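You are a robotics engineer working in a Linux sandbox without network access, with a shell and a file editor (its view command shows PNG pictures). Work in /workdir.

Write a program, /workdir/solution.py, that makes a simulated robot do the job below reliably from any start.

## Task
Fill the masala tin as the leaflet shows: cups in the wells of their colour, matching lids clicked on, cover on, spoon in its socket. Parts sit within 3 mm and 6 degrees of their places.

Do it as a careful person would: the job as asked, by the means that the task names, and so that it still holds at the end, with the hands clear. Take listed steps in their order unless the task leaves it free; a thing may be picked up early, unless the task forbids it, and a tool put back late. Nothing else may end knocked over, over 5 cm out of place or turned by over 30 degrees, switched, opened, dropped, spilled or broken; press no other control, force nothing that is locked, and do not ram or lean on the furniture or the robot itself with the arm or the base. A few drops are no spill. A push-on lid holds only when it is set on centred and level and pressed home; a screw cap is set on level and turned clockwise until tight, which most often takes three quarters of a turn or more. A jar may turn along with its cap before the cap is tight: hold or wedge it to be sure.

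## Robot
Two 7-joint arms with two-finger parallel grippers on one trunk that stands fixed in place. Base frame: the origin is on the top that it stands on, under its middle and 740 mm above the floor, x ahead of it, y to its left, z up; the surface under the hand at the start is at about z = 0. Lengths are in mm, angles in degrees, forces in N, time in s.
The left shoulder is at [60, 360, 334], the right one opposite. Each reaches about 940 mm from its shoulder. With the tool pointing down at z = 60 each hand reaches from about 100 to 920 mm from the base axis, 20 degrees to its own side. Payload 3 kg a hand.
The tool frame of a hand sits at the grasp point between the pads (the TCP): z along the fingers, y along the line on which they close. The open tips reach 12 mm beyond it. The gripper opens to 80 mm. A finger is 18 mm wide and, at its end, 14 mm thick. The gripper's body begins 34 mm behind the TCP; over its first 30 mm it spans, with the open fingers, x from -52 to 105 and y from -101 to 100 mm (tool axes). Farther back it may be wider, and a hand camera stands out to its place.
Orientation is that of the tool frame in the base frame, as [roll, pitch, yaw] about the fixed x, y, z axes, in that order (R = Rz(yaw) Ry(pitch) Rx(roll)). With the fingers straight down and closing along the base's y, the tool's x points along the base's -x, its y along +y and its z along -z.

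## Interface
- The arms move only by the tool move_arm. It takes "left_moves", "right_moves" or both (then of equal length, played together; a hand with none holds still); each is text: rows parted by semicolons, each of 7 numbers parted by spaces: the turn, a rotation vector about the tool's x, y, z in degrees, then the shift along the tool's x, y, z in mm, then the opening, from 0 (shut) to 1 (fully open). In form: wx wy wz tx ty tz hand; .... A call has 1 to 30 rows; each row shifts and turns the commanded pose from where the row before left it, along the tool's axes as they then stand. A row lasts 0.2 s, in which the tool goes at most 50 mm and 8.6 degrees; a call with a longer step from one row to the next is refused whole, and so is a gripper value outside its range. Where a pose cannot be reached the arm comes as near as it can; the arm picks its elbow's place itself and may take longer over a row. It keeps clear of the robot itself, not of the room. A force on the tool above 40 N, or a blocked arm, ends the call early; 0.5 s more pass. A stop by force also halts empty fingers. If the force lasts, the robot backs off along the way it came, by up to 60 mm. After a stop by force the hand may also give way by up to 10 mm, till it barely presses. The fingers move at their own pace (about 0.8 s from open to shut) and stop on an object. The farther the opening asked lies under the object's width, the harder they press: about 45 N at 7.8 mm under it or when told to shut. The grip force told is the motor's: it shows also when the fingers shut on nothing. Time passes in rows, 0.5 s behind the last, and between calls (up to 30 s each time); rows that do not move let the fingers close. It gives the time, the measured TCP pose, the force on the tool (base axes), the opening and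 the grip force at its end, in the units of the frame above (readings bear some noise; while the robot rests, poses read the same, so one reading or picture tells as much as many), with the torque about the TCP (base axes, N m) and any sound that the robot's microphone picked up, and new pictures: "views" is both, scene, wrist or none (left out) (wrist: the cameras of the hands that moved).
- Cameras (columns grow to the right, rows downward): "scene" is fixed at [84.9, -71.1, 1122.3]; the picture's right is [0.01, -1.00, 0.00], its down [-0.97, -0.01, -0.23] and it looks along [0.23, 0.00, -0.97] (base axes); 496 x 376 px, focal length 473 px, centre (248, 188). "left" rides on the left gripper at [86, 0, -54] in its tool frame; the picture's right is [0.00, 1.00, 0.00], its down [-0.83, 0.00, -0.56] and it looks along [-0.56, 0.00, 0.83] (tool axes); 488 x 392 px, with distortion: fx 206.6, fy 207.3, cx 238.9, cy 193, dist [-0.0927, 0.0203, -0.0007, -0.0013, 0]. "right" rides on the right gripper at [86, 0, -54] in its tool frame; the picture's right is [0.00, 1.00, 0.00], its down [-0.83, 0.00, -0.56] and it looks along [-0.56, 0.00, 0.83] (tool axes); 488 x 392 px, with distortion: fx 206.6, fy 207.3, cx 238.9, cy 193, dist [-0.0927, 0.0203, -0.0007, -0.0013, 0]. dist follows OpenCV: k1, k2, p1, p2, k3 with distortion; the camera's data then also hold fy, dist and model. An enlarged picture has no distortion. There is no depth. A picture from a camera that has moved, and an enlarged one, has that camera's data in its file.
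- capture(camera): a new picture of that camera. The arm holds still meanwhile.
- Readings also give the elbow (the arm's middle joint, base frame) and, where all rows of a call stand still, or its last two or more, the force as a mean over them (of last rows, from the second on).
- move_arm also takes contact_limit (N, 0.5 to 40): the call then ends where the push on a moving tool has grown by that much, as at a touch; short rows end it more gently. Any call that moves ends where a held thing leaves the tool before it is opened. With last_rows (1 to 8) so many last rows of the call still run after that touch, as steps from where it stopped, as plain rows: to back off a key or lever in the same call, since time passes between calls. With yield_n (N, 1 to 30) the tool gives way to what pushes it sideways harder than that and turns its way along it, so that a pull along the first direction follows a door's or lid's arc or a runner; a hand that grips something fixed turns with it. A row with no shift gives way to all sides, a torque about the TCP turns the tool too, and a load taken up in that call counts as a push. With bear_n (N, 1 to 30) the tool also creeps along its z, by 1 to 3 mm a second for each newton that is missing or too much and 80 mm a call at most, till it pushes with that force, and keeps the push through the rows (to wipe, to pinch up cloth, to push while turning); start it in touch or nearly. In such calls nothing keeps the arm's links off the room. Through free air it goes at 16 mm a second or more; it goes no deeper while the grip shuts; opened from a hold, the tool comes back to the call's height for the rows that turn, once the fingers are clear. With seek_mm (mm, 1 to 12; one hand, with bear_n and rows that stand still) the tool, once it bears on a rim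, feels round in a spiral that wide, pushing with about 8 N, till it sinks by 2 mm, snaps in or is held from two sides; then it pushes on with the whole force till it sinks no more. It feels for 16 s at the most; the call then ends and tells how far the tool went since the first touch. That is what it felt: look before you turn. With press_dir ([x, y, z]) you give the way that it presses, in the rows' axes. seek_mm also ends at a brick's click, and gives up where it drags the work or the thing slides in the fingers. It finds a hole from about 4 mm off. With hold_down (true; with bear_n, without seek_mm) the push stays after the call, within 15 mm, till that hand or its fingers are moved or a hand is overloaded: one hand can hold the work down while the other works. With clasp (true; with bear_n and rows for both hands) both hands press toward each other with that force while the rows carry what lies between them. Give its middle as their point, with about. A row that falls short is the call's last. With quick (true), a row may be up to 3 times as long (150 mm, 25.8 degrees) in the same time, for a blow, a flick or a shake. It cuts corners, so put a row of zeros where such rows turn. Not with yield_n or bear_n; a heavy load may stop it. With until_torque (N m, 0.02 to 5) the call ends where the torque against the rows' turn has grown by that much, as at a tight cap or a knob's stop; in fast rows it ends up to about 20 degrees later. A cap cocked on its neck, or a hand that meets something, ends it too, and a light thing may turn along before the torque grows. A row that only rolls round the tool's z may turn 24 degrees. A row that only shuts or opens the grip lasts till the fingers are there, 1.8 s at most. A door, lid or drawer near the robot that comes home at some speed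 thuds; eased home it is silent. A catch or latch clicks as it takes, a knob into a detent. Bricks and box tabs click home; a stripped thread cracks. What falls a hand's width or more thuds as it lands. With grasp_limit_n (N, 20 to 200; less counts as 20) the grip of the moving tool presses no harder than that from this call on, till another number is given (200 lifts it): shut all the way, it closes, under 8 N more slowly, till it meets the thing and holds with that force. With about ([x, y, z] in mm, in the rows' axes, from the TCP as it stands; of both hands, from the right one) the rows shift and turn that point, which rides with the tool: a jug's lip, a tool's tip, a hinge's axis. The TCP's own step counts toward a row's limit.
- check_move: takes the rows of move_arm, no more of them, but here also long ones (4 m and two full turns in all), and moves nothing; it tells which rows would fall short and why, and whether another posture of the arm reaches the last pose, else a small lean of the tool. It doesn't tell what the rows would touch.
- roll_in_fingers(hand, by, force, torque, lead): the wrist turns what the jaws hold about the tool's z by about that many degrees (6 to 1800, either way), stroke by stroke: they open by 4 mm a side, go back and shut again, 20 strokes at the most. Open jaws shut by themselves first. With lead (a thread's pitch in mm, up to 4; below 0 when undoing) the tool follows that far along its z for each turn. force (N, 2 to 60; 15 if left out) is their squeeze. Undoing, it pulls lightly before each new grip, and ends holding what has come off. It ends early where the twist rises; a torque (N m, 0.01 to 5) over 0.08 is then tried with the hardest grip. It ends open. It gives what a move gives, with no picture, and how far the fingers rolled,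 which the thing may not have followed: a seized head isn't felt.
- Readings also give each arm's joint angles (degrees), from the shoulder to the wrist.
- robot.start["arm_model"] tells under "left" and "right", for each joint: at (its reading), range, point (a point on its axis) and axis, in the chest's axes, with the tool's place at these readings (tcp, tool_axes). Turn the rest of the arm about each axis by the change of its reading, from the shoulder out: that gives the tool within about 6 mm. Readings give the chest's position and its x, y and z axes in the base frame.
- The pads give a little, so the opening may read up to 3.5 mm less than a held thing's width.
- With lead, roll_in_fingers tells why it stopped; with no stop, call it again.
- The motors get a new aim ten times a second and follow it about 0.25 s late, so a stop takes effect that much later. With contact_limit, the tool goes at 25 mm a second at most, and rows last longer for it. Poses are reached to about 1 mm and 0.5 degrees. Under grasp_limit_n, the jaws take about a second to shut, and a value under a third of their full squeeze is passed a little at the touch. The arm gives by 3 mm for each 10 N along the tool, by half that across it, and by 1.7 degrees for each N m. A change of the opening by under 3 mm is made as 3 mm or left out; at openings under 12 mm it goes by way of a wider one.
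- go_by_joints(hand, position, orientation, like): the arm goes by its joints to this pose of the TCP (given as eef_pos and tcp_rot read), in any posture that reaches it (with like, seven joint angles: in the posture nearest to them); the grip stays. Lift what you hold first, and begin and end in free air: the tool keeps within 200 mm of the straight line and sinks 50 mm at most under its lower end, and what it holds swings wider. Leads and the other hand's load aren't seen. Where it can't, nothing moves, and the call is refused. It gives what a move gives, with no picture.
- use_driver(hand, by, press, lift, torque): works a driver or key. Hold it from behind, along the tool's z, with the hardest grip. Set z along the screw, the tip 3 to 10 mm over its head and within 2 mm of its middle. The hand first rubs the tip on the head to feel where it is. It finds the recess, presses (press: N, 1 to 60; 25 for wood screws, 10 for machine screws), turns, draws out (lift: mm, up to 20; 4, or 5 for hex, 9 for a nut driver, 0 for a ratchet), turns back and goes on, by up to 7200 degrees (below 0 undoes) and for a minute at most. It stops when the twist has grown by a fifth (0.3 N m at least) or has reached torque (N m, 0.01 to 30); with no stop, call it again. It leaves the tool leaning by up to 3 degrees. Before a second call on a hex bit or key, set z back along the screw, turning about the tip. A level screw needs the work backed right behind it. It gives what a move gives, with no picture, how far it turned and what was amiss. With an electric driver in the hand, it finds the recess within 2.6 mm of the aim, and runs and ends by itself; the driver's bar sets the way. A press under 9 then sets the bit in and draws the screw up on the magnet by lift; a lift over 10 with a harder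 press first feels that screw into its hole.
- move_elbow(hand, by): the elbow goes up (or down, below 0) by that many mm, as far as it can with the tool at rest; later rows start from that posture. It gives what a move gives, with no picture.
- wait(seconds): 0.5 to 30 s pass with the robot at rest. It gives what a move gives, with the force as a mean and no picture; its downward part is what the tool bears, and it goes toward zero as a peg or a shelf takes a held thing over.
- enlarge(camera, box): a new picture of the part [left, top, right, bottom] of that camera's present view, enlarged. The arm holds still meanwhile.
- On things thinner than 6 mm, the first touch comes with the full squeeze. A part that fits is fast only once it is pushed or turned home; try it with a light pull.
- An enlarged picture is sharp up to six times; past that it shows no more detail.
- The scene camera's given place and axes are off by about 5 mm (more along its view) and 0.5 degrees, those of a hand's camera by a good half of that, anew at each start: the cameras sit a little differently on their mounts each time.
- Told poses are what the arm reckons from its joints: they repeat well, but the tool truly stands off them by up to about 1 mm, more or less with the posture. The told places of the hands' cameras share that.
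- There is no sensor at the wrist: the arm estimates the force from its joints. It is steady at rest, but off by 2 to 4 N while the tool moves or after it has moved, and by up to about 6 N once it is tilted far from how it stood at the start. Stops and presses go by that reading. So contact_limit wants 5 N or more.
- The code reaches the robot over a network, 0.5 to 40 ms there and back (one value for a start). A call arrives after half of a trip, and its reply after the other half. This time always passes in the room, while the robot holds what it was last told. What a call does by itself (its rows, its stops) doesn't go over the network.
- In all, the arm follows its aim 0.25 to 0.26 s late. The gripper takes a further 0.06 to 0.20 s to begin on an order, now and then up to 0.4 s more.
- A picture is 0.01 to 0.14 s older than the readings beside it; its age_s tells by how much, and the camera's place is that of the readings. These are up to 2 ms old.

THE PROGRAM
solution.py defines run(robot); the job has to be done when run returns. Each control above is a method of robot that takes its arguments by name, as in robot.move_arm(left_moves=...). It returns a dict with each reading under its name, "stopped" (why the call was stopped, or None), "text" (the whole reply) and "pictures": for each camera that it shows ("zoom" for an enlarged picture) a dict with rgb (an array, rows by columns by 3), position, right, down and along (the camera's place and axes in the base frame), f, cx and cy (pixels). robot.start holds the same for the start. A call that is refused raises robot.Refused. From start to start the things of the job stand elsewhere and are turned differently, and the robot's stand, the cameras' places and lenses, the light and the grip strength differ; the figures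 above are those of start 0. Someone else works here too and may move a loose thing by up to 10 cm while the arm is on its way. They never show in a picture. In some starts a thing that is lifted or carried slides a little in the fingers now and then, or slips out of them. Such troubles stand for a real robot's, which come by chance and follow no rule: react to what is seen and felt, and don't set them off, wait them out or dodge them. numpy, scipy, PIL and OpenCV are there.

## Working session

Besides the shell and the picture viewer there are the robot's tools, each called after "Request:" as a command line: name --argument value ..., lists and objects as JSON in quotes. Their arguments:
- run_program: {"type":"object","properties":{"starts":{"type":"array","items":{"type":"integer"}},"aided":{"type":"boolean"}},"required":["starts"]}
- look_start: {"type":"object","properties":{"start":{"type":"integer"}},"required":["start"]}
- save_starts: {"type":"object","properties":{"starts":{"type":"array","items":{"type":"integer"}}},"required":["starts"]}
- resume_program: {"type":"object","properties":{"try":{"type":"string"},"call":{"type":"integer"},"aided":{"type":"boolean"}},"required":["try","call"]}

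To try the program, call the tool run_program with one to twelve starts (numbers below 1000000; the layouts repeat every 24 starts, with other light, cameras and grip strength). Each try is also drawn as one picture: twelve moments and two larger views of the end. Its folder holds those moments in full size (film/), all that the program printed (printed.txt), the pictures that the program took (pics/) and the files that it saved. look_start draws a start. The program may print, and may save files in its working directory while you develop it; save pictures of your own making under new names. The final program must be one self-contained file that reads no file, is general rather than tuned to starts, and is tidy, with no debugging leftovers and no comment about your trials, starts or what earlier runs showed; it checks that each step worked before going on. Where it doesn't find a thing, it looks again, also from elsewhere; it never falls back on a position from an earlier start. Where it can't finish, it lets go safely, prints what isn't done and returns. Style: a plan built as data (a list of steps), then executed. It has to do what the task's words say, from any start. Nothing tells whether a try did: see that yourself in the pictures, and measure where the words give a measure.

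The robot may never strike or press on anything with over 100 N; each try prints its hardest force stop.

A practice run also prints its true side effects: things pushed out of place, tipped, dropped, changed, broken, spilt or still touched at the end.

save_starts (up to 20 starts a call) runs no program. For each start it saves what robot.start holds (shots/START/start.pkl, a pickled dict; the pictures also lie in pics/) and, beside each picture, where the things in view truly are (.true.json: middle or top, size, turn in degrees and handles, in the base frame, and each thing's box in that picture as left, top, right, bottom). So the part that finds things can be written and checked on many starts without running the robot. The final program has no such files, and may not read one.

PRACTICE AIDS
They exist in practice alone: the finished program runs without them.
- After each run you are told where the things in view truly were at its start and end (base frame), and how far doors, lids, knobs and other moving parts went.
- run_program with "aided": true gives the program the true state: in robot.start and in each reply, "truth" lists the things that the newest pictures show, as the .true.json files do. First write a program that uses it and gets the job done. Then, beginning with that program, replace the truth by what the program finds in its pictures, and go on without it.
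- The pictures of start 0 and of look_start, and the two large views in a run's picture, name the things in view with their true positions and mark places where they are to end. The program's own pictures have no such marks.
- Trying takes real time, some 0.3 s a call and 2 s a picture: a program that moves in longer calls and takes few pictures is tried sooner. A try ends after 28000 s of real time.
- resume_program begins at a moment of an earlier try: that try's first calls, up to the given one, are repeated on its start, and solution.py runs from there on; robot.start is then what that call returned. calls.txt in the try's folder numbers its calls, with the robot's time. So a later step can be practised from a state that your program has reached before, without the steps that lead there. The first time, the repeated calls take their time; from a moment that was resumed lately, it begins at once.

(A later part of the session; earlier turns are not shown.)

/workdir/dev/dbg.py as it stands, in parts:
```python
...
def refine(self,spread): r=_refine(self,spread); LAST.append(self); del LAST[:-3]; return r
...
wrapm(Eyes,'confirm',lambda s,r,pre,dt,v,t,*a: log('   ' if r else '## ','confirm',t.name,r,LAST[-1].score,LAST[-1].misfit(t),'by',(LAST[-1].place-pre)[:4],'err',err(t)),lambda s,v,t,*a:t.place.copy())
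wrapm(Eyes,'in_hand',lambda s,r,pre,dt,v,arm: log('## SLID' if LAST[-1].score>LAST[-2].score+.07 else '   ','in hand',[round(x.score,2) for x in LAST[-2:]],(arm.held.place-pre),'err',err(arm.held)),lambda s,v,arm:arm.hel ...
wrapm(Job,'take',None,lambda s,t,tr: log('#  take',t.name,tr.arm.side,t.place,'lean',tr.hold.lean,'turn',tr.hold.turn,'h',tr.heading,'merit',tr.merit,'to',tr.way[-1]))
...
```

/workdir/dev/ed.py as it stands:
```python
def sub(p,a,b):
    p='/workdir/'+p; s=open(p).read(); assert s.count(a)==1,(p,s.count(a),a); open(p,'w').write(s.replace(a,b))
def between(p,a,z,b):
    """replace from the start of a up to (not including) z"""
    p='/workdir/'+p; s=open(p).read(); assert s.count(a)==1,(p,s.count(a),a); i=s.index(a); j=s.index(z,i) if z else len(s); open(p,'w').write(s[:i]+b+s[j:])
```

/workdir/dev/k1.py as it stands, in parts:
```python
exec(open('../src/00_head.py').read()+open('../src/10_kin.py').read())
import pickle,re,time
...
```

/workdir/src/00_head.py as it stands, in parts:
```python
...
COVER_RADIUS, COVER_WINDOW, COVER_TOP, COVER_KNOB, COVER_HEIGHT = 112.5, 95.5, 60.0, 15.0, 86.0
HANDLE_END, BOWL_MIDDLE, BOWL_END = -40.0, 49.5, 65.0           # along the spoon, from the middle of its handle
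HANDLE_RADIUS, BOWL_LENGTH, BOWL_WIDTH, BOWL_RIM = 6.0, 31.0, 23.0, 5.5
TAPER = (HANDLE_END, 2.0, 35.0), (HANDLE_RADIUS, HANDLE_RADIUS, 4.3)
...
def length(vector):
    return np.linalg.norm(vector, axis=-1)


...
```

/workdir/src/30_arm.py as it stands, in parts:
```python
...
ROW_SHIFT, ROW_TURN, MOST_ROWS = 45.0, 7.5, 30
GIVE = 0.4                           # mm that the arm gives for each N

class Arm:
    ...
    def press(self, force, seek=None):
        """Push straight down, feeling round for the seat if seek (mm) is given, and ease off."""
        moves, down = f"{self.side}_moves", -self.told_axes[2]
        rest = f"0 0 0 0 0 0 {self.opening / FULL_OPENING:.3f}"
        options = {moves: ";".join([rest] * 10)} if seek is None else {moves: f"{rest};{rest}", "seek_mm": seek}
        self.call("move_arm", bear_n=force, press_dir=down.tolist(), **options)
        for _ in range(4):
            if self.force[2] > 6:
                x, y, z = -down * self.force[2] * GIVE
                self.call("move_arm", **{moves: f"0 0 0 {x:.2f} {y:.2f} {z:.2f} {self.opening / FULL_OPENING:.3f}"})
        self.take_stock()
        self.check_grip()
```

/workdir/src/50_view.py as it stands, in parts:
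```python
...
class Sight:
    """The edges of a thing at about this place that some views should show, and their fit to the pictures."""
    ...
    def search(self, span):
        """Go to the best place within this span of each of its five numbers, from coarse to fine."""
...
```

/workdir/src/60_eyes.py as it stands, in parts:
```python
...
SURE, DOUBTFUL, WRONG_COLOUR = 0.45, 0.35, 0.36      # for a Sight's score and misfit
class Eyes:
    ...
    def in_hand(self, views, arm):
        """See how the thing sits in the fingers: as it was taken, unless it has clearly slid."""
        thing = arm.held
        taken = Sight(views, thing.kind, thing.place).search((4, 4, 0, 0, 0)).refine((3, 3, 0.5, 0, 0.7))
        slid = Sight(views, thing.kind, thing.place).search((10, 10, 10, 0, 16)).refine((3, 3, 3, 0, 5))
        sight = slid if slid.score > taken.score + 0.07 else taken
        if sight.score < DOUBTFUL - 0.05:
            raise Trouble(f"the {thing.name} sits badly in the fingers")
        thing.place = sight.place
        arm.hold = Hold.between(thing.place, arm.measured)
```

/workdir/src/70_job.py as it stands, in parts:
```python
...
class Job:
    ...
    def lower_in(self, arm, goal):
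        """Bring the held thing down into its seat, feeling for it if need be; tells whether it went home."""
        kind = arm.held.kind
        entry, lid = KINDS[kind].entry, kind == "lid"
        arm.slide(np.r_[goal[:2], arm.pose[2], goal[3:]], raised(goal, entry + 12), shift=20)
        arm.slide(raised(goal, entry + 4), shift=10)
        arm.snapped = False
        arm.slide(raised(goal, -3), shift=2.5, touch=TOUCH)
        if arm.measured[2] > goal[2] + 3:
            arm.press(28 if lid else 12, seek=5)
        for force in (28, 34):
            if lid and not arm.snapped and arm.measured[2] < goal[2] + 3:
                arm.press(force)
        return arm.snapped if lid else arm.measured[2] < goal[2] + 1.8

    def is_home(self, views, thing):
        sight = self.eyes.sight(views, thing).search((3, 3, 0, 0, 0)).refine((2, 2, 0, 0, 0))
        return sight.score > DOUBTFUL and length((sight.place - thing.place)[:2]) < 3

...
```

```bash
cd /workdir/dev; cat > /tmp/e.py <<'EOF'
from ed import *
sub('src/00_head.py','HANDLE_END, BOWL_MIDDLE, BOWL_END = -40.0, 49.5, 65.0','HANDLE_END, BOWL_MIDDLE, BOWL_END = -40.0, 50.0, 65.0')
sub('src/00_head.py','6.0, 31.0, 23.0, 5.5','6.0, 31.0, 23.0, 2.5')
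sub('src/30_arm.py','GIVE = 0.4 ','GIVE = 0.2 ')
sub('src/30_arm.py','for _ in range(4):\n            if self.force','for _ in range(6):\n            if self.force')
between('src/60_eyes.py','        taken = Sight(views, thing.kind, thing.place)','        if sight.score < DOUBTFUL - 0.05','''        taken = Sight(views, thing.kind, thing.place).search((3, 3, 0, 0, 0)).refine((2.5, 2.5, 0.7, 0, 0.7))
        slid = Sight(views, thing.kind, thing.place).search((10, 10, 10, 0, 16)).refine((3, 3, 3, 0, 5))
        sight = slid if slid.score > taken.score + 0.1 else taken
''')
sub('src/60_eyes.py','if sight.score < DOUBTFUL - 0.05:','if sight.score < DOUBTFUL - 0.1:')
sub('src/70_job.py','arm.measured[2] < goal[2] + 1.8','arm.measured[2] < goal[2] + 3')
sub('src/70_job.py','length((sight.place - thing.place)[:2]) < 3','length((sight.place - thing.place)[:2]) < 5.5')
sub('dev/dbg.py','LAST[-2].score+.07','LAST[-2].score+.1')
EOF
PYTHONPATH=. python3 /tmp/e.py; ./mk.sh dev/dbg.py; grep -e '^##' -e lower /workdir/runs/019_start5/log.txt | cut -c1-150; ls /workdir/runs/019_start5
```

```text
#  lower True dz 1.16 dxy [-0.0,1.2] snap False
#  lower True dz 1.07 dxy [-0.6,-0.5] snap False
#  lower True dz 0.42 dxy [0.4,0.5] snap False
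#  lower True dz 0.81 dxy [0.9,0.2] snap False
#  lower True dz 1.11 dxy [1.0,0.4] snap False
#  lower True dz 0.88 dxy [-0.2,-0.1] snap False
#  lower True dz 0.90 dxy [0.7,0.6] snap False
#  lower True dz -0.51 dxy [0.6,0.4] snap True
#  lower True dz -0.53 dxy [-0.8,-0.7] snap True
#  lower True dz -1.02 dxy [-0.1,0.8] snap True
##  REFUSED go_by_joints the left arm refused: it found no way there; nothing moved [104.76407234356168, -167.13362149134892, 103.99999999999994]
#  lower True dz 0.98 dxy [-1.1,0.2] snap True
#  lower True dz -1.17 dxy [-0.1,0.2] snap True
#  lower True dz -1.62 dxy [0.4,0.8] snap True
#  lower True dz 5.60 dxy [0.4,0.3] snap True
#  lower False dz 2.34 dxy [0.1,0.2] snap False
#  lower True dz 1.64 dxy [0.2,0.2] snap False
#  lower True dz -2.22 dxy [3.1,-6.9] snap False
## PRINT 798.50 The masala tin is filled and closed.
calls.txt
d.pkl
film
film.png
log.txt
pics
printed.txt
solution.py
```

Request:
run_program --starts '[24,25,26,27,28,30,31,32]' --aided true

```text
start 24: the program ran to its end; ended at 659 s after 468 calls; force stops 1, the hardest at 65 N; side effects: none; picture: runs/020_start24/film.png
truly, at the start (base frame, mm): masala tin base middle [347.0, -115.0, 18.0], turned -89.0 degrees; masala cup middle [124.0, -11.0, 21.0], turned -156.0 degrees; turmeric cup middle [408.0, 79.0, 21.0], turned -172.0 degrees; chilli cup middle [540.0, 103.0, 21.0], turned 28.0 degrees; fennel cup middle [258.0, 175.0, 21.0], turned 157.0 degrees; mustard cup middle [437.0, 284.0, 21.0], turned 46.0 degrees; cumin cup middle [298.0, 72.0, 21.0], turned 27.0 degrees; coriander cup middle [538.0, 218.0, 21.0], turned 107.0 degrees; masala tin cover middle [427.0, -440.0, 43.0], turned 14.0 degrees; spice spoon middle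 [512.0, -132.0, 6.0], turned -171.0 degrees; masala lid middle [174.0, -455.0, 12.0], turned -9.0 degrees; turmeric lid middle [193.0, 72.0, 12.0], turned 36.0 degrees; chilli lid middle [388.0, 195.0, 12.0], turned -50.0 degrees; fennel lid middle [102.0, -239.0, 12.0], turned -69.0 degrees; mustard lid middle [41.0, 118.0, 12.0], turned 159.0 degrees; cumin lid middle [125.0, -144.0, 12.0], turned -35.0 degrees
truly, at the end (base frame, mm): masala tin base middle [346.0, -116.0, 18.0], turned -89.0 degrees; masala cup middle [346.0, -101.0, 25.0], turned -155.0 degrees; turmeric cup middle [415.0, -100.0, 25.0], turned 114.0 degrees; chilli cup middle [381.0, -162.0, 25.0], turned 55.0 degrees; fennel cup middle [313.0, -163.0, 25.0], turned 129.0 degrees; mustard cup middle [277.0, -102.0, 25.0], turned 107.0 degrees; coriander cup middle [379.0, -41.0, 25.0], turned 62.0 degrees; masala tin cover middle [347.0, -102.0, 59.0], turned 15.0 degrees; spice spoon middle [348.0, -233.0, 57.0], turned -90.0 degrees; masala lid middle [346.0, -101.0, 52.0], turned -24.0 degrees; turmeric lid middle [415.0, -100.0, 52.0], turned 37.0 degrees; chilli lid middle [381.0, -162.0, 52.0], turned -49.0 degrees; fennel lid middle [313.0, -163.0, 52.0], turned -68.0 degrees; mustard lid middle [277.0, -102.0, 52.0], turned 174.0 degrees; cumin lid middle [311.0, -43.0, 52.0], turned -35.0 degrees; coriander lid middle [379.0, -41.0, 52.0], turned -2.0 degrees
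chilli cup into its well: the hand met something over the chilli cup
The masala tin is filled and closed.

start 25: the program ran to its end; ended at 820 s after 528 calls; force stops 3, the hardest at 78 N; side effects: none; picture: runs/020_start25/film.png
truly, at the start (base frame, mm): masala tin base middle [304.0, 63.0, 18.0], turned -90.0 degrees; masala cup middle [48.0, 190.0, 21.0], turned 140.0 degrees; turmeric cup middle [241.0, 424.0, 21.0], turned 65.0 degrees; chilli cup middle [233.0, 539.0, 21.0], turned -100.0 degrees; fennel cup middle [263.0, 249.0, 21.0], turned -133.0 degrees; mustard cup middle [509.0, 172.0, 21.0], turned 92.0 degrees; cumin cup middle [500.0, 257.0, 21.0], turned -143.0 degrees; coriander cup middle [409.0, 357.0, 21.0], turned -103.0 degrees; masala tin cover middle [404.0, -199.0, 43.0], turned -92.0 degrees; spice spoon middle [491.0, 57.0, 6.0], turned -161.0 degrees; masala lid middle [99.0, -145.0, 12.0], turned -23.0 degrees; turmeric lid middle [314.0, 334.0, 12.0], turned -114.0 degrees; chilli lid middle [104.0, 37.0, 12.0], turned -43.0 degrees; fennel lid middle [21.0, -194.0, 12.0], turned -4.0 degrees; mustard lid middle [342.0, 529.0, 12.0], turned -58.0 degrees; cumin lid middle [237.0, -292.0, 12.0], turned 38.0 degrees
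truly, at the end (base frame, mm): masala tin base middle [305.0, 63.0, 18.0], turned -90.0 degrees; masala cup middle [305.0, 77.0, 25.0], turned 140.0 degrees; turmeric cup middle [374.0, 78.0, 25.0], turned -45.0 degrees; chilli cup middle [340.0, 17.0, 25.0], turned -100.0 degrees; fennel cup middle [270.0, 18.0, 25.0], turned 166.0 degrees; mustard cup middle [237.0, 78.0, 25.0], turned 153.0 degrees; cumin cup middle [271.0, 138.0, 25.0], turned -128.0 degrees; coriander cup middle [340.0, 137.0, 25.0], turned -162.0 degrees; masala tin cover middle [305.0, 79.0, 59.0], turned -92.0 degrees; spice spoon middle [304.0, -55.0, 57.0], turned -91.0 degrees; masala lid middle [305.0, 77.0, 52.0], turned -23.0 degrees; turmeric lid middle [374.0, 78.0, 52.0], turned -119.0 degrees; chilli lid middle [340.0, 17.0, 52.0], turned -43.0 degrees; fennel lid middle [270.0, 18.0, 52.0], turned -32.0 degrees; mustard lid middle [237.0, 78.0, 52.0], turned -44.0 degrees; cumin lid middle [271.0, 138.0, 52.0], turned 56.0 degrees
mustard cup into its well: the mustard cup wasn't between the fingers
The masala tin is filled and closed.

start 26: the program ran to its end; ended at 475 s after 243 calls; force stops 0; side effects: none; picture: runs/020_start26/film.png
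truly, at the start (base frame, mm): masala tin base middle [306.0, -226.0, 18.0], turned -83.0 degrees; masala cup middle [405.0, 168.0, 21.0], turned -110.0 degrees; turmeric cup middle [365.0, 5.0, 21.0], turned 81.0 degrees; chilli cup middle [364.0, 253.0, 21.0], turned -16.0 degrees; fennel cup middle [510.0, -64.0, 21.0], turned -177.0 degrees; mustard cup middle [125.0, 12.0, 21.0], turned 179.0 degrees; cumin cup middle [454.0, 27.0, 21.0], turned -38.0 degrees; coriander cup middle [540.0, 87.0, 21.0], turned -60.0 degrees; masala tin cover middle [427.0, -556.0, 43.0], turned 177.0 degrees; spice spoon middle [512.0, -195.0, 6.0], turned -153.0 degrees; masala lid middle [493.0, -330.0, 12.0], turned 115.0 degrees; turmeric lid middle [189.0, 168.0, 12.0], turned -117.0 degrees; chilli lid middle [225.0, -29.0, 12.0], turned 51.0 degrees; mustard lid middle [224.0, 282.0, 12.0], turned -139.0 degrees; cumin lid middle [232.0, -555.0, 12.0], turned 8.0 degrees; coriander lid middle [211.0, 78.0, 12.0], turned -124.0 degrees
truly, at the end (base frame, mm): masala tin base middle [306.0, -226.0, 18.0], turned -83.0 degrees; masala cup middle [405.0, 168.0, 21.0], turned -110.0 degrees; turmeric cup middle [365.0, 5.0, 21.0], turned 81.0 degrees; chilli cup middle [364.0, 253.0, 21.0], turned -16.0 degrees; fennel cup middle [510.0, -64.0, 21.0], turned -177.0 degrees; mustard cup middle [125.0, 12.0, 21.0], turned 179.0 degrees; cumin cup middle [454.0, 27.0, 21.0], turned -38.0 degrees; coriander cup middle [540.0, 87.0, 21.0], turned -60.0 degrees; masala tin cover middle [427.0, -556.0, 43.0], turned 177.0 degrees; spice spoon middle [512.0, -195.0, 6.0], turned -153.0 degrees; masala lid middle [493.0, -330.0, 12.0], turned 115.0 degrees; turmeric lid middle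 [189.0, 168.0, 12.0], turned -117.0 degrees; chilli lid middle [225.0, -29.0, 12.0], turned 51.0 degrees; fennel lid middle [80.0, -500.0, 12.0], turned -87.0 degrees; mustard lid middle [224.0, 282.0, 12.0], turned -139.0 degrees; cumin lid middle [232.0, -555.0, 12.0], turned 8.0 degrees
find the parts: the tin isn't where it was
find the parts: the tin isn't where it was
find the parts: the tin isn't where it was
find the parts: the tin isn't where it was
find the parts: the tin isn't where it was
find the parts: the tin isn't where it was
find the parts: the tin isn't where it was
find the parts: the tin isn't where it was
Not done: find the parts; lay the spoon ready; masala cup into its well; fennel cup into its well; chilli cup into its well; turmeric cup into its well; coriander cup into its well; cumin cup into its well; mustard cup into its well; fennel lid onto its cup; chilli lid onto its cup; turmeric lid onto its cup; masala lid onto its cup; coriander lid onto its cup; cumin lid onto its cup; mustard lid onto its cup; cover onto the tin; spoon into its socket; hands clear

start 27: the program ran to its end; ended at 786 s after 548 calls; force stops 0; side effects: md spoon is still touched; picture: runs/020_start27/film.png
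truly, at the start (base frame, mm): masala tin base middle [350.0, 95.0, 18.0], turned -90.0 degrees; masala cup middle [623.0, 402.0, 21.0], turned -160.0 degrees; turmeric cup middle [436.0, 506.0, 21.0], turned -39.0 degrees; chilli cup middle [293.0, 424.0, 21.0], turned -97.0 degrees; fennel cup middle [298.0, 350.0, 21.0], turned -95.0 degrees; mustard cup middle [198.0, 453.0, 21.0], turned 89.0 degrees; cumin cup middle [509.0, 301.0, 21.0], turned 45.0 degrees; coriander cup middle [539.0, 406.0, 21.0], turned -65.0 degrees; masala tin cover middle [475.0, -179.0, 43.0], turned 5.0 degrees; spice spoon middle [510.0, 118.0, 6.0], turned -156.0 degrees; masala lid middle [119.0, 106.0, 12.0], turned 167.0 degrees; turmeric lid middle [398.0, 334.0, 12.0], turned -29.0 degrees; chilli lid middle [169.0, 255.0, 12.0], turned -132.0 degrees; fennel lid middle [197.0, -236.0, 12.0], turned 151.0 degrees; mustard lid middle [351.0, 496.0, 12.0], turned 83.0 degrees; cumin lid middle [221.0, -134.0, 12.0], turned 65.0 degrees
truly, at the end (base frame, mm): masala tin base middle [350.0, 95.0, 18.0], turned -90.0 degrees; masala cup middle [350.0, 109.0, 25.0], turned -154.0 degrees; turmeric cup middle [420.0, 109.0, 25.0], turned 6.0 degrees; chilli cup middle [385.0, 51.0, 25.0], turned -52.0 degrees; fennel cup middle [316.0, 51.0, 25.0], turned -156.0 degrees; mustard cup middle [282.0, 110.0, 25.0], turned 135.0 degrees; cumin cup middle [316.0, 169.0, 25.0], turned 45.0 degrees; coriander cup middle [385.0, 169.0, 25.0], turned -125.0 degrees; masala tin cover middle [351.0, 111.0, 59.0], turned 5.0 degrees; spice spoon middle [340.0, -106.0, 87.0], turned 4.0 degrees; masala lid middle [350.0, 109.0, 52.0], turned 90.0 degrees; turmeric lid middle [420.0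, 109.0, 52.0], turned -29.0 degrees; chilli lid middle [385.0, 51.0, 52.0], turned -147.0 degrees; fennel lid middle [316.0, 51.0, 52.0], turned -164.0 degrees; mustard lid middle [282.0, 110.0, 52.0], turned 68.0 degrees; cumin lid middle [316.0, 169.0, 52.0], turned 65.0 degrees
masala cup into its well: the masala cup wasn't between the fingers
mustard cup into its well: the mustard cup slipped
mustard cup into its well: the left arm was held up: stopped in row 1 (left hand): the held thing left the tool; the commanded pose is now the measured one
masala lid onto its cup: the masala lid slipped
spoon into its socket: no clear way for the right arm
spoon into its socket: the left arm was held up: out of reach
spoon into its socket: no way on with the spoon
spoon into its socket: no way on with the spoon
spoon into its socket: no way on with the spoon
spoon into its socket: no way on with the spoon
spoon into its socket: no way on with the spoon
spoon into its socket: no way on with the spoon
hands clear: no way on with the spoon
hands clear: no way on with the spoon
hands clear: no way on with the spoon
hands clear: no way on with the spoon
hands clear: no way on with the spoon
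hands clear: no way on with the spoon
hands clear: no way on with the spoon
hands clear: no way on with the spoon
Not done: spoon into its socket; hands clear

start 28: the program ran to its end; ended at 1442 s after 813 calls; force stops 0; side effects: none; picture: runs/020_start28/film.png
truly, at the start (base frame, mm): masala tin base middle [350.0, -204.0, 18.0], turned -90.0 degrees; masala cup middle [437.0, 122.0, 21.0], turned 1.0 degrees; turmeric cup middle [498.0, 42.0, 21.0], turned 102.0 degrees; chilli cup middle [605.0, 217.0, 21.0], turned -16.0 degrees; fennel cup middle [127.0, -2.0, 21.0], turned 116.0 degrees; mustard cup middle [259.0, 7.0, 21.0], turned -3.0 degrees; cumin cup middle [400.0, 25.0, 21.0], turned 146.0 degrees; coriander cup middle [225.0, 149.0, 21.0], turned 11.0 degrees; masala tin cover middle [443.0, -527.0, 43.0], turned 89.0 degrees; spice spoon middle [517.0, -196.0, 6.0], turned -166.0 degrees; masala lid middle [202.0, -443.0, 12.0], turned -77.0 degrees; turmeric lid middle [485.0, 227.0, 12.0], turned 40.0 degrees; chilli lid middle [328.0, 263.0, 12.0], turned 86.0 degrees; fennel lid middle [202.0, -595.0, 12.0], turned -35.0 degrees; mustard lid middle [525.0, -63.0, 12.0], turned -160.0 degrees; cumin lid middle [127.0, -228.0, 12.0], turned -38.0 degrees
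truly, at the end (base frame, mm): masala tin base middle [348.0, -203.0, 18.0], turned -90.0 degrees; masala cup middle [349.0, -189.0, 25.0], turned -1.0 degrees; turmeric cup middle [416.0, -189.0, 25.0], turned 12.0 degrees; chilli cup middle [382.0, -248.0, 25.0], turned 1.0 degrees; fennel cup middle [314.0, -248.0, 25.0], turned 128.0 degrees; mustard cup middle [279.0, -189.0, 25.0], turned -79.0 degrees; cumin cup middle [313.0, -128.0, 25.0], turned -169.0 degrees; coriander cup middle [382.0, -129.0, 25.0], turned -33.0 degrees; masala tin cover middle [349.0, -188.0, 59.0], turned 89.0 degrees; spice spoon middle [330.0, 114.0, 6.0], turned -72.0 degrees; masala lid middle [349.0, -189.0, 52.0], turned -76.0 degrees; turmeric lid middle [416.0, -189.0, 52.0], turned 39.0 degrees; chilli lid middle [382.0, -248.0, 52.0], turned 85.0 degrees; fennel lid middle [314.0, -248.0, 52.0], turned 26.0 degrees; mustard lid middle [279.0, -189.0, 52.0], turned -160.0 degrees; cumin lid middle [313.0, -128.0, 52.0], turned -53.0 degrees
cumin lid onto its cup: the hand met something over the cumin lid
cover onto the tin: the cover doesn't sit right
cover onto the tin: not found: tin, cover
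cover onto the tin: not found: tin, cover
cover onto the tin: not found: tin, cover
cover onto the tin: not found: tin, cover
cover onto the tin: not found: tin, cover
cover onto the tin: not found: tin, cover
cover onto the tin: not found: tin, cover
Not done: cover onto the tin; spoon into its socket; hands clear

start 30: the program ran to its end; ended at 713 s after 472 calls; force stops 2, the hardest at 62 N; side effects: none; picture: runs/020_start30/film.png
truly, at the start (base frame, mm): masala tin base middle [363.0, -78.0, 18.0], turned -87.0 degrees; masala cup middle [160.0, 102.0, 21.0], turned 137.0 degrees; turmeric cup middle [413.0, 309.0, 21.0], turned 88.0 degrees; chilli cup middle [481.0, 156.0, 21.0], turned 11.0 degrees; fennel cup middle [173.0, -63.0, 21.0], turned 33.0 degrees; mustard cup middle [600.0, 175.0, 21.0], turned -115.0 degrees; cumin cup middle [396.0, 125.0, 21.0], turned -8.0 degrees; coriander cup middle [374.0, 234.0, 21.0], turned -85.0 degrees; masala tin cover middle [443.0, -353.0, 43.0], turned -96.0 degrees; spice spoon middle [540.0, -139.0, 6.0], turned 180.0 degrees; masala lid middle [200.0, -284.0, 12.0], turned -37.0 degrees; turmeric lid middle [344.0, 387.0, 12.0], turned 9.0 degrees; chilli lid middle [168.0, 244.0, 12.0], turned -89.0 degrees; fennel lid middle [205.0, -407.0, 12.0], turned -51.0 degrees; mustard lid middle [541.0, 51.0, 12.0], turned 91.0 degrees; cumin lid middle [148.0, -151.0, 12.0], turned 91.0 degrees
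truly, at the end (base frame, mm): masala tin base middle [364.0, -78.0, 18.0], turned -87.0 degrees; masala cup middle [363.0, -65.0, 25.0], turned 140.0 degrees; turmeric cup middle [432.0, -60.0, 25.0], turned 166.0 degrees; chilli cup middle [401.0, -122.0, 25.0], turned 14.0 degrees; fennel cup middle [332.0, -125.0, 25.0], turned 35.0 degrees; mustard cup middle [294.0, -67.0, 25.0], turned -52.0 degrees; cumin cup middle [326.0, -6.0, 25.0], turned 25.0 degrees; coriander cup middle [395.0, -2.0, 25.0], turned -112.0 degrees; masala tin cover middle [364.0, -63.0, 59.0], turned -93.0 degrees; spice spoon middle [371.0, -195.0, 57.0], turned -81.0 degrees; masala lid middle [363.0, -65.0, 52.0], turned -50.0 degrees; turmeric lid middle [432.0, -60.0, 52.0], turned 11.0 degrees; chilli lid middle [401.0, -122.0, 52.0], turned -102.0 degrees; fennel lid middle [332.0, -125.0, 52.0], turned -64.0 degrees; mustard lid middle [294.0, -67.0, 52.0], turned 94.0 degrees; cumin lid middle [326.0, -6.0, 52.0], turned 93.0 degrees
The masala tin is filled and closed.

start 31: the program ran to its end; ended at 717 s after 472 calls; force stops 2, the hardest at 70 N; side effects: md spoon is still touched; picture: runs/020_start31/film.png
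truly, at the start (base frame, mm): masala tin base middle [250.0, -93.0, 18.0], turned -176.0 degrees; masala cup middle [377.0, 81.0, 21.0], turned -110.0 degrees; turmeric cup middle [516.0, 133.0, 21.0], turned -78.0 degrees; chilli cup middle [123.0, 210.0, 21.0], turned 134.0 degrees; fennel cup middle [228.0, 314.0, 21.0], turned -160.0 degrees; mustard cup middle [455.0, 271.0, 21.0], turned -145.0 degrees; cumin cup middle [547.0, 32.0, 21.0], turned -18.0 degrees; coriander cup middle [363.0, 360.0, 21.0], turned -97.0 degrees; masala tin cover middle [442.0, -370.0, 43.0], turned -167.0 degrees; spice spoon middle [530.0, -85.0, 6.0], turned -159.0 degrees; masala lid middle [257.0, -289.0, 12.0], turned -106.0 degrees; turmeric lid middle [420.0, 172.0, 12.0], turned 46.0 degrees; chilli lid middle [189.0, 116.0, 12.0], turned -60.0 degrees; mustard lid middle [436.0, -44.0, 12.0], turned -112.0 degrees; cumin lid middle [450.0, -166.0, 12.0], turned 30.0 degrees; coriander lid middle [282.0, 127.0, 12.0], turned 4.0 degrees
truly, at the end (base frame, mm): masala tin base middle [248.0, -91.0, 18.0], turned -177.0 degrees; masala cup middle [262.0, -89.0, 25.0], turned -96.0 degrees; turmeric cup middle [267.0, -159.0, 25.0], turned -75.0 degrees; chilli cup middle [205.0, -129.0, 25.0], turned 98.0 degrees; fennel cup middle [200.0, -60.0, 25.0], turned -142.0 degrees; mustard cup middle [259.0, -21.0, 25.0], turned -171.0 degrees; cumin cup middle [321.0, -52.0, 25.0], turned -29.0 degrees; coriander cup middle [324.0, -121.0, 25.0], turned -32.0 degrees; masala tin cover middle [262.0, -89.0, 59.0], turned -163.0 degrees; spice spoon middle [469.0, -5.0, 26.0], turned 96.0 degrees; masala lid middle [262.0, -89.0, 52.0], turned -101.0 degrees; turmeric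 lid middle [267.0, -159.0, 52.0], turned 50.0 degrees; chilli lid middle [205.0, -129.0, 52.0], turned -42.0 degrees; fennel lid middle [200.0, -60.0, 52.0], turned 49.0 degrees; mustard lid middle [259.0, -21.0, 52.0], turned -108.0 degrees; cumin lid middle [321.0, -52.0, 52.0], turned 34.0 degrees
spoon into its socket: no clear way for the right arm
spoon into its socket: the spoon didn't come to rest on the table
spoon into its socket: the spoon didn't come to rest on the table
spoon into its socket: the spoon didn't come to rest on the table
spoon into its socket: the spoon didn't come to rest on the table
spoon into its socket: the spoon didn't come to rest on the table
spoon into its socket: the spoon didn't come to rest on the table
spoon into its socket: the spoon didn't come to rest on the table
hands clear: the spoon didn't come to rest on the table
hands clear: the spoon didn't come to rest on the table
hands clear: the spoon didn't come to rest on the table
hands clear: the spoon didn't come to rest on the table
hands clear: the spoon didn't come to rest on the table
hands clear: the spoon didn't come to rest on the table
hands clear: the spoon didn't come to rest on the table
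hands clear: the spoon didn't come to rest on the table
Not done: spoon into its socket; hands clear

start 32: the program ran to its end; ended at 329 s after 224 calls; force stops 0; side effects: none; picture: runs/020_start32/film.png
truly, at the start (base frame, mm): masala tin base middle [350.0, -204.0, 18.0], turned -90.0 degrees; masala cup middle [364.0, 117.0, 21.0], turned 0.0 degrees; turmeric cup middle [105.0, 115.0, 21.0], turned -7.0 degrees; chilli cup middle [542.0, 140.0, 21.0], turned 61.0 degrees; fennel cup middle [565.0, -74.0, 21.0], turned 135.0 degrees; mustard cup middle [403.0, 285.0, 21.0], turned 32.0 degrees; cumin cup middle [267.0, -5.0, 21.0], turned 130.0 degrees; coriander cup middle [445.0, 162.0, 21.0], turned -176.0 degrees; masala tin cover middle [462.0, -564.0, 43.0], turned 69.0 degrees; spice spoon middle [549.0, -248.0, 6.0], turned 175.0 degrees; masala lid middle [123.0, -187.0, 12.0], turned -120.0 degrees; turmeric lid middle [198.0, 197.0, 12.0], turned 106.0 degrees; chilli lid middle [117.0, -89.0, 12.0], turned 19.0 degrees; fennel lid middle [257.0, -410.0, 12.0], turned 9.0 degrees; mustard lid middle [409.0, -9.0, 12.0], turned -157.0 degrees; cumin lid middle [235.0, -552.0, 12.0], turned 104.0 degrees
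truly, at the end (base frame, mm): masala tin base middle [350.0, -205.0, 18.0], turned -90.0 degrees; masala cup middle [351.0, -190.0, 25.0], turned 0.0 degrees; turmeric cup middle [420.0, -189.0, 25.0], turned 7.0 degrees; chilli cup middle [385.0, -249.0, 25.0], turned 91.0 degrees; fennel cup middle [316.0, -250.0, 25.0], turned 135.0 degrees; mustard cup middle [280.0, -190.0, 25.0], turned 91.0 degrees; cumin cup middle [315.0, -130.0, 25.0], turned 160.0 degrees; coriander cup middle [384.0, -130.0, 25.0], turned 140.0 degrees; masala tin cover middle [462.0, -564.0, 43.0], turned 69.0 degrees; spice spoon middle [549.0, -248.0, 6.0], turned 175.0 degrees; masala lid middle [123.0, -187.0, 12.0], turned -120.0 degrees; turmeric lid middle [198.0, 197.0, 12.0], turned 106.0 degrees; chilli lid middle [117.0, -89.0, 12.0], turned 19.0 degrees; fennel lid middle [257.0, -410.0, 12.0], turned 9.0 degrees; mustard lid middle [409.0, -9.0, 12.0], turned -157.0 degrees; cumin lid middle [235.0, -552.0, 12.0], turned 104.0 degrees
coriander cup into its well: the coriander cup wasn't between the fingers
fennel lid onto its cup: the left arm was held up: out of reach
fennel lid onto its cup: the left arm was held up: out of reach
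fennel lid onto its cup: the left arm was held up: out of reach
fennel lid onto its cup: the left arm was held up: out of reach
fennel lid onto its cup: the left arm was held up: out of reach
fennel lid onto its cup: the left arm was held up: out of reach
fennel lid onto its cup: the left arm was held up: out of reach
fennel lid onto its cup: the left arm was held up: out of reach
hands clear: no clear way for the left arm
hands clear: no clear way for the left arm
hands clear: no clear way for the left arm
hands clear: no clear way for the left arm
hands clear: no clear way for the left arm
hands clear: no clear way for the left arm
hands clear: no clear way for the left arm
hands clear: no clear way for the left arm
Not done: fennel lid onto its cup; chilli lid onto its cup; turmeric lid onto its cup; masala lid onto its cup; coriander lid onto its cup; cumin lid onto its cup; mustard lid onto its cup; cover onto the tin; spoon into its socket; hands clear
```

```bash
cd /workdir; for s in 24 25 30 31; do echo "== $s"; grep -n -B3 -i -e 'force' runs/020_start$s/log.txt | grep -v 'contact_limit.: [68]' | cut -c1-330 | head -24; done
```

```text
== 24
53-      r move 99.70 [513.7,-120.3,78.0,221.7,0.0] F [1.0,0.3,-2.2] w 10.50  
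54-      r move 101.10 [529.2,-1.4,77.5,225.2,-0.1] F [0.6,-1.5,-0.3] w 10.50  
55-      r move 102.20 [529.2,-1.6,29.6,225.1,-0.0] F [0.3,0.2,0.4] w 10.50  
--
76-    confirm tin True 0.84 0.00 by [0.3,-0.0,0.0,0.0] err [ 0.5 -0.2  0. ] tilt 0
77-      r move 122.70 [347.1,-99.0,56.1,136.5,-0.5] F [-0.2,-1.0,-0.8] w 48.60  
78-      r move 123.40 [346.7,-99.7,47.8,136.5,-0.5] F [0.4,-0.3,-0.5] w 48.60  
--
103-    confirm tin True 0.75 0.00 by [0.2,0.3,0.0,-0.0] err [ 0.8 -0.4  0. ] tilt 0
104-      r move 144.80 [314.3,-165.1,58.2,91.4,0.6] F [0.1,-1.3,-0.5] w 48.60  
105-      r move 145.60 [313.7,-165.0,49.4,91.4,0.6] F [-0.3,-0.5,-0.3] w 48.60  
--
121-    confirm chilli cup True 0.84 0.10 by [1.5,-1.0,0.0,0.0] err [-0.5  0.6  0. ] tilt 0
122-    confirm turmeric cup True 0.84 0.18 by [-2.6,2.3,0.0,0.0] err [-0.9  1.2  0. ] tilt 0
123-      l move 158.20 [538.6,103.3,107.7,285.0,0.1] F [1.1,-0.9,-1.7] w 64.00  
--
158-    confirm tin True 0.81 0.00 by [-1.2,-0.0,0.0,0.8] err [0.3 0.4 0. ] tilt 0
159-      l move 198.70 [379.6,-159.7,56.5,314.6,-0.1] F [0.3,-2.6,-3.0] w 48.30  
160-      l move 199.40 [379.6,-159.6,48.3,314.6,-0.1] F [1.5,-2.5,-2.4] w 48.30  
--
184-    confirm tin True 0.73 0.00 by [-1.0,-0.3,0.0,-0.1] err [-0.6  0.7  0. ] tilt 0
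185-      l move 218.90 [414.2,-101.4,56.7,195.6,0.1] F [-0.8,-2.1,-1.0] w 48.60  
186-      l move 219.60 [413.7,-101.2,48.4,195.5,0.1] F [-1.6,-2.2,-0.4] w 48.60  
--
== 25
54-      r move 99.00 [491.0,67.7,77.5,312.7,-0.4] F [0.7,0.0,-1.1] w 10.50  
55-      r move 104.70 [589.9,-293.7,78.6,494.9,0.3] F [0.2,1.0,-0.8] w 10.50  
56-      r move 106.00 [590.6,-294.5,31.0,495.0,0.3] F [1.5,-0.3,0.1] w 10.50  
--
72-      r move 128.70 [50.0,187.5,90.7,315.1,15.1] F [0.6,1.0,-2.5] w 48.80  
73-      r move 131.20 [472.6,94.3,88.8,314.8,15.0] F [-0.1,0.6,-1.3] w 48.80  
74-      r move 132.30 [472.3,94.3,47.1,314.7,15.0] F [0.1,0.4,-0.7] w 48.80  
--
94-    confirm tin True 0.83 0.00 by [0.6,0.3,0.0,0.4] err [ 0.9 -0.1  0. ] tilt 0
95-      l move 154.40 [305.0,77.7,54.6,240.4,-0.9] F [-1.2,0.8,-1.2] w 48.40  
96-      l move 155.10 [305.1,77.5,47.0,240.5,-0.9] F [-2.6,0.3,-0.7] w 48.40  
--
122-    confirm tin True 0.77 0.00 by [0.3,-1.2,0.0,-0.4] err [ 1.  -0.9  0. ] tilt 0
123-      r move 179.80 [268.8,16.3,58.1,434.5,-0.0] F [-0.1,0.1,-0.6] w 49.10  
124-      r move 180.50 [268.9,16.3,50.4,434.5,-0.0] F [1.4,-0.1,0.1] w 49.10  
--
144-      l move 203.50 [241.2,541.4,91.5,390.4,30.3] F [-0.4,-1.7,-0.9] w 48.00  
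145-      l move 205.70 [534.8,520.6,90.7,405.0,30.1] F [-2.5,0.3,-1.3] w 48.00  
146-      l move 206.80 [534.7,520.9,48.6,405.1,30.3] F [-0.7,0.7,-1.9] w 48.00  
--
164-    confirm tin True 0.79 0.00 by [-0.2,0.7,0.0,0.4] err [ 0.7 -0.1  0. ] tilt 0
165-      l move 227.60 [341.0,16.5,57.6,315.4,-0.4] F [-3.4,0.4,0.8] w 49.10  
166-      l move 229.10 [341.2,15.5,49.3,315.4,-0.4] F [-1.2,0.1,-1.3] w 49.10  
--
== 30
87-      r move 165.50 [543.1,-127.9,77.6,232.7,0.0] F [-0.4,-1.3,-2.4] w 10.40  
88-      r move 167.60 [320.9,129.0,78.0,225.2,0.0] F [0.7,-2.5,-1.7] w 10.40  
89-      r move 169.00 [320.8,129.5,29.8,224.8,0.0] F [0.6,-1.7,-1.4] w 10.40  
--
110-    confirm tin True 0.82 0.00 by [-0.1,-0.8,0.0,-0.0] err [-0.1 -1.2  0. ] tilt 0
111-      r move 189.50 [361.8,-62.4,55.0,122.9,0.1] F [0.9,-1.7,-1.4] w 48.10  
112-      r move 190.30 [362.0,-62.7,47.6,122.9,0.1] F [0.0,-2.2,-1.9] w 48.10  
--
138-    confirm tin True 0.83 0.00 by [0.3,1.6,0.0,0.3] err [0.4 0.8 0. ] tilt 0
139-      l move 217.90 [331.1,-124.7,57.3,242.6,-0.2] F [0.4,0.6,-0.8] w 49.00  
140-      l move 218.70 [331.4,-125.3,50.1,242.6,-0.2] F [0.1,1.5,-0.5] w 49.00  
--
190-    confirm tin True 0.81 0.00 by [0.1,-0.7,0.0,0.0] err [-0.2  0.7  0. ] tilt 0
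191-      l move 262.20 [432.0,-59.5,56.4,378.2,-0.5] F [-0.8,0.8,-1.2] w 49.00  
192-      l move 263.00 [432.3,-59.8,48.4,378.2,-0.5] F [-1.1,1.1,-1.4] w 49.00  
--
219-    confirm tin True 0.85 0.00 by [0.7,-0.9,0.0,-0.3] err [-0.2 -0.2  0. ] tilt 0
220-      r move 288.60 [395.0,-1.3,57.8,78.5,-0.4] F [-0.1,-2.6,-1.4] w 48.40  
221-      r move 289.40 [395.0,-1.2,49.1,78.5,-0.4] F [-0.5,-2.0,-0.5] w 48.40  
--
248-    confirm tin True 0.78 0.00 by [0.3,0.8,0.0,0.1] err [0.2 0.4 0. ] tilt 0
249-      l move 314.50 [324.2,-4.5,57.8,317.6,-0.4] F [-0.4,1.3,0.3] w 48.70  
250-      l move 315.20 [324.1,-4.0,50.1,317.6,-0.3] F [-0.3,1.0,0.1] w 48.70  
--
== 31
64-    confirm tin True 0.80 0.00 by [0.1,-0.3,0.0,-0.3] err [-0.1 -0.4  0. ] tilt 0
65-      l move 100.80 [264.8,-92.3,57.1,274.6,-0.4] F [0.8,0.1,0.6] w 48.40  
66-      l move 101.50 [264.7,-92.4,48.8,274.6,-0.4] F [0.3,-0.8,1.8] w 48.40  
--
88-      r move 128.30 [228.4,311.2,91.6,480.1,-15.4] F [0.0,-0.3,-1.3] w 48.20  
89-      r move 130.40 [379.9,68.4,89.2,450.2,-15.2] F [0.0,-0.4,0.4] w 48.20  
90-      r move 131.60 [379.8,69.4,48.1,450.2,-15.2] F [0.7,0.1,0.0] w 48.20  
--
111-    confirm tin True 0.75 0.00 by [-0.1,0.4,0.0,0.1] err [-0.3 -0.8  0. ] tilt 0
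112-      l move 155.40 [201.1,-62.8,56.9,318.8,0.0] F [0.8,-1.2,0.4] w 48.40  
113-      l move 156.10 [201.2,-62.6,48.8,318.8,0.0] F [1.0,-1.6,1.5] w 48.40  
--
134-      r move 181.20 [125.3,205.7,90.7,495.1,-15.0] F [0.3,-0.2,0.0] w 48.70  
135-      r move 183.40 [382.7,69.6,90.2,494.6,-15.0] F [-0.2,0.1,-0.4] w 48.70  
136-      r move 184.60 [383.2,70.2,48.4,494.7,-15.0] F [1.1,-1.5,0.8] w 48.70  
--
156-    confirm tin True 0.84 0.00 by [0.2,-0.2,0.0,0.1] err [ 0.4 -1.1  0. ] tilt 0
157-      l move 208.90 [208.0,-131.9,57.8,228.9,0.1] F [1.0,-0.8,1.5] w 47.90  
158-      l move 209.60 [207.9,-132.2,49.3,228.9,0.1] F [0.8,-1.0,0.0] w 47.90  
--
185-    confirm tin True 0.83 0.00 by [-1.1,1.0,0.0,-0.1] err [ 1.1 -0.2  0. ] tilt 0
186-      l move 250.80 [267.1,-160.5,57.8,288.1,-0.3] F [0.7,-0.6,0.8] w 49.10  
187-      l move 251.50 [267.5,-160.2,49.0,288.1,-0.3] F [0.0,-1.4,1.7] w 49.10  
--
```

```bash
cd /workdir; for s in 24 25 26 27 28 30 31 32; do echo "== $s"; grep -e '^##' runs/020_start$s/log.txt | cut -c1-170 | awk '!s[substr($0,1,9) substr($0,18,60)]++' | head -14; done
```

```text
== 24
## PRINT 161.30 chilli cup into its well: the hand met something over the chilli cup
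##  REFUSED go_by_joints the left arm refused: it found no way there; nothing moved [132.7129565000476, -206.66593744648515, 104.00000000000011]
## PRINT 658.60 The masala tin is filled and closed.
== 25
## PRINT 355.00 mustard cup into its well: the mustard cup wasn't between the fingers
##  REFUSED go_by_joints the left arm refused: it found no way there; nothing moved [26.363650214558277, -172.72310406914778, 104.00000000000011]
## PRINT 820.10 The masala tin is filled and closed.
== 26
## PRINT 56.20 find the parts: the tin isn't where it was
## PRINT 116.40 find the parts: the tin isn't where it was
## PRINT 475.00 Not done: find the parts; lay the spoon ready; masala cup into its well; fennel cup into its well; chilli cup into its well; turmeric cup into its well; c
== 27
## PRINT 118.70 masala cup into its well: the masala cup wasn't between the fingers
## PRINT 339.20 mustard cup into its well: the mustard cup slipped
## PRINT 339.60 mustard cup into its well: the left arm was held up: stopped in row 1 (left hand): the held thing left the tool; the commanded pose is now the measured on
## SLID in hand [0.36, 0.79] [-0.6,0.1,-5.8,0.0,0.3] err [-1.5  0.2  1.5] tilt 0
## PRINT 541.50 masala lid onto its cup: the masala lid slipped
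## PRINT 780.10 spoon into its socket: no clear way for the right arm
## PRINT 786.20 spoon into its socket: the left arm was held up: out of reach
## PRINT 786.20 spoon into its socket: no way on with the spoon
## PRINT 786.20 hands clear: no way on with the spoon
## PRINT 786.20 Not done: spoon into its socket; hands clear
== 28
## PRINT 505.50 cumin lid onto its cup: the hand met something over the cumin lid
##  confirm tin False 0.33 0.00 by [0.3,-0.1,0.0,0.6] err [-0.8  0.7  0. ] tilt 0
## PRINT 632.20 cover onto the tin: the cover doesn't sit right
## PRINT 745.30 cover onto the tin: not found: tin, cover
## PRINT 1091.60 cover onto the tin: not found: tin, cover
## PRINT 1442.40 Not done: cover onto the tin; spoon into its socket; hands clear
== 30
##  REFUSED go_by_joints the left arm refused: it found no way there; nothing moved [210.86768401698117, -264.6448569882728, 104.00000000000017]
## PRINT 712.90 The masala tin is filled and closed.
== 31
##  REFUSED go_by_joints the left arm refused: it found no way there; nothing moved [257.2530631024501, -290.3624572571535, 104.00000000000009]
## PRINT 647.60 spoon into its socket: no clear way for the right arm
## PRINT 652.50 spoon into its socket: the spoon didn't come to rest on the table
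## PRINT 684.70 hands clear: the spoon didn't come to rest on the table
## PRINT 716.60 Not done: spoon into its socket; hands clear
== 32
## PRINT 195.10 coriander cup into its well: the coriander cup wasn't between the fingers
##  REFUSED go_by_joints the left arm refused: it found no way there; nothing moved [255.56631682582332, -409.65981229142255, 104.00000000000003]
## PRINT 296.10 fennel lid onto its cup: the left arm was held up: out of reach
## PRINT 320.20 hands clear: no clear way for the left arm
## PRINT 328.60 Not done: fennel lid onto its cup; chilli lid onto its cup; turmeric lid onto its cup; masala lid onto its cup; coriander lid onto its cup; cumin lid onto
```

```bash
cd /workdir; ls -l --time-style=full-iso runs/020*/log.txt runs/020*/solution.py | awk '{print $7,$9}'; for s in 24 25 30 31; do echo "== $s"; grep -n -o -i -E '^ +[lr] (move|go_b) [0-9.]+ \[[^]]*\].*stopped[^]]*' runs/020_start$s/log.txt | grep -v 'on the row.s line' | cut -c1-300; done; grep -n -i 'stop' runs/020_start24/calls.txt | head
```

```text
07:27:38.351893152 runs/020_start24/log.txt
07:16:45.454920514 runs/020_start24/solution.py
07:29:36.679583296 runs/020_start25/log.txt
07:16:45.326645872 runs/020_start25/solution.py
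07:24:14.371181724 runs/020_start26/log.txt
07:16:54.141017527 runs/020_start26/solution.py
07:29:31.644450055 runs/020_start27/log.txt
07:16:54.675241439 runs/020_start27/solution.py
07:36:16.514284880 runs/020_start28/log.txt
07:16:54.462246796 runs/020_start28/solution.py
07:28:02.103084630 runs/020_start30/log.txt
07:16:45.633017811 runs/020_start30/solution.py
07:28:36.414950501 runs/020_start31/log.txt
07:16:45.150423526 runs/020_start31/solution.py
07:22:36.232758490 runs/020_start32/log.txt
07:16:53.040071499 runs/020_start32/solution.py
== 24
266:      l move 285.40 [276.7,-102.4,36.2,361.4,-0.5] F [-0.2,-2.9,-1.7] w 47.90 {'bear_n': 12, 'seek_mm': 5} ['the left tool went since the first touch: [-0.4, 1.6, -8.5]', 'stopped in row 2 (left hand): it sank and bears again, or is held from two sides; the commanded pose is now the measured one
538:      r move 579.70 [277.0,-102.9,62.6,105.7,-0.1] F [-0.4,1.4,-0.7] w 13.30  ['stops so far: 1, the hardest at 65 N', 'stopped in row 1 (right hand): the force on the tool passed its limit at 65 N (the readings are from after the stop); the commanded pose is now the measured one'
== 25
168:      l move 234.70 [340.0,17.9,36.3,315.3,0.0] F [-6.2,3.8,6.1] w 49.10 {'bear_n': 12, 'seek_mm': 5} ['the left tool went since the first touch: [-1.3, 2.3, -9.8]', 'stopped in row 2 (left hand): it sank and bears again, or is held from two sides; the commanded pose is now the measured one'
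369:      r move 451.90 [270.3,18.9,62.5,224.9,0.2] F [0.6,0.3,2.0] w 13.30  ['stops so far: 1, the hardest at 74 N', 'stopped in row 1 (right hand): the force on the tool passed its limit at 74 N (the readings are from after the stop); the commanded pose is now the measured one'
398:      l move 482.40 [340.6,16.8,62.7,344.9,0.1] F [-1.3,0.2,0.6] w 13.30  ['stops so far: 2, the hardest at 74 N', 'stopped in row 1 (left hand): the force on the tool passed its limit at 61 N (the readings are from after the stop); the commanded pose is now the measured one'
460:      l move 558.40 [305.8,77.6,62.8,224.9,-0.1] F [-1.3,0.9,-0.1] w 13.30  ['stops so far: 3, the hardest at 78 N', 'stopped in row 1 (left hand): the force on the tool passed its limit at 78 N (the readings are from after the stop); the commanded pose is now the measured one'
667:      l move 815.50 [303.9,-49.6,92.0,-89.7,0.1] F [-2.1,1.5,-0.5] w 21.40 {'bear_n': 12, 'seek_mm': 5} ['the left tool went since the first touch: [-0.2, 4.1, -32.8]', 'stops so far: 3, the hardest at 78 N', 'stopped in row 2 (left hand): it sank and bears again, or is held from two sides; the 
== 30
223:      r move 293.40 [393.6,-2.3,36.5,78.5,-0.3] F [-1.4,-3.0,0.2] w 48.40 {'bear_n': 12, 'seek_mm': 5} ['the right tool went since the first touch: [-0.7, -0.9, -8.5]', 'stopped in row 2 (right hand): it sank and bears again, or is held from two sides; the commanded pose is now the measured one'
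366:      r move 441.50 [401.1,-123.6,62.7,107.3,0.1] F [-0.2,-0.1,1.3] w 13.30  ['stops so far: 1, the hardest at 41 N', 'stopped in row 1 (right hand): the force on the tool passed its limit at 41 N (the readings are from after the stop); the commanded pose is now the measured one'
521:      l move 605.30 [326.3,-4.8,62.7,243.2,0.0] F [-0.6,2.2,0.7] w 13.30  ['stops so far: 2, the hardest at 62 N', 'stopped in row 1 (left hand): the force on the tool passed its limit at 62 N (the readings are from after the stop); the commanded pose is now the measured one'
547:      l move 630.00 [293.9,-64.5,64.6,287.7,-0.2] F [-0.4,0.1,1.9] w 13.60 {'bear_n': 28, 'seek_mm': 5} ['the left tool went since the first touch: [1.2, -0.9, -4.5]', 'heard: snap', 'stops so far: 2, the hardest at 62 N', 'stopped in row 2 (left hand): it sank and bears again, or is held from t
== 31
217:      r move 290.30 [326.6,-121.3,36.3,528.5,-0.1] F [0.0,0.0,1.0] w 48.60 {'bear_n': 12, 'seek_mm': 5} ['the right tool went since the first touch: [0.5, 0.2, 0.0]', 'stops so far: 1, the hardest at 40 N', 'stopped in row 2 (right hand): the force on the tool passed its limit at 40 N (the readi
271:      l move 341.80 [258.9,-21.3,36.4,273.6,-0.6] F [-0.6,-0.2,0.7] w 49.00 {'bear_n': 12, 'seek_mm': 5} ['the left tool went since the first touch: [1.9, 2.8, 0.1]', 'stops so far: 1, the hardest at 40 N', 'stopped in row 2 (left hand): it sank and bears again, or is held from two sides; the co
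419:      l move 512.30 [263.2,-89.1,62.8,213.0,-0.1] F [-1.3,-0.8,4.4] w 13.20 {'bear_n': 28, 'seek_mm': 5} ['the left tool went since the first touch: [0.7, 0.2, -1.1]', 'heard: snap', 'stops so far: 1, the hardest at 40 N', 'stopped in row 2 (left hand): it sank and bears again, or is held from t
507:      r move 590.00 [257.8,-20.9,62.9,438.4,-0.2] F [-0.2,0.0,1.8] w 13.30  ['stops so far: 2, the hardest at 70 N', 'stopped in row 1 (right hand): the force on the tool passed its limit at 70 N (the readings are from after the stop); the commanded pose is now the measured one'
```

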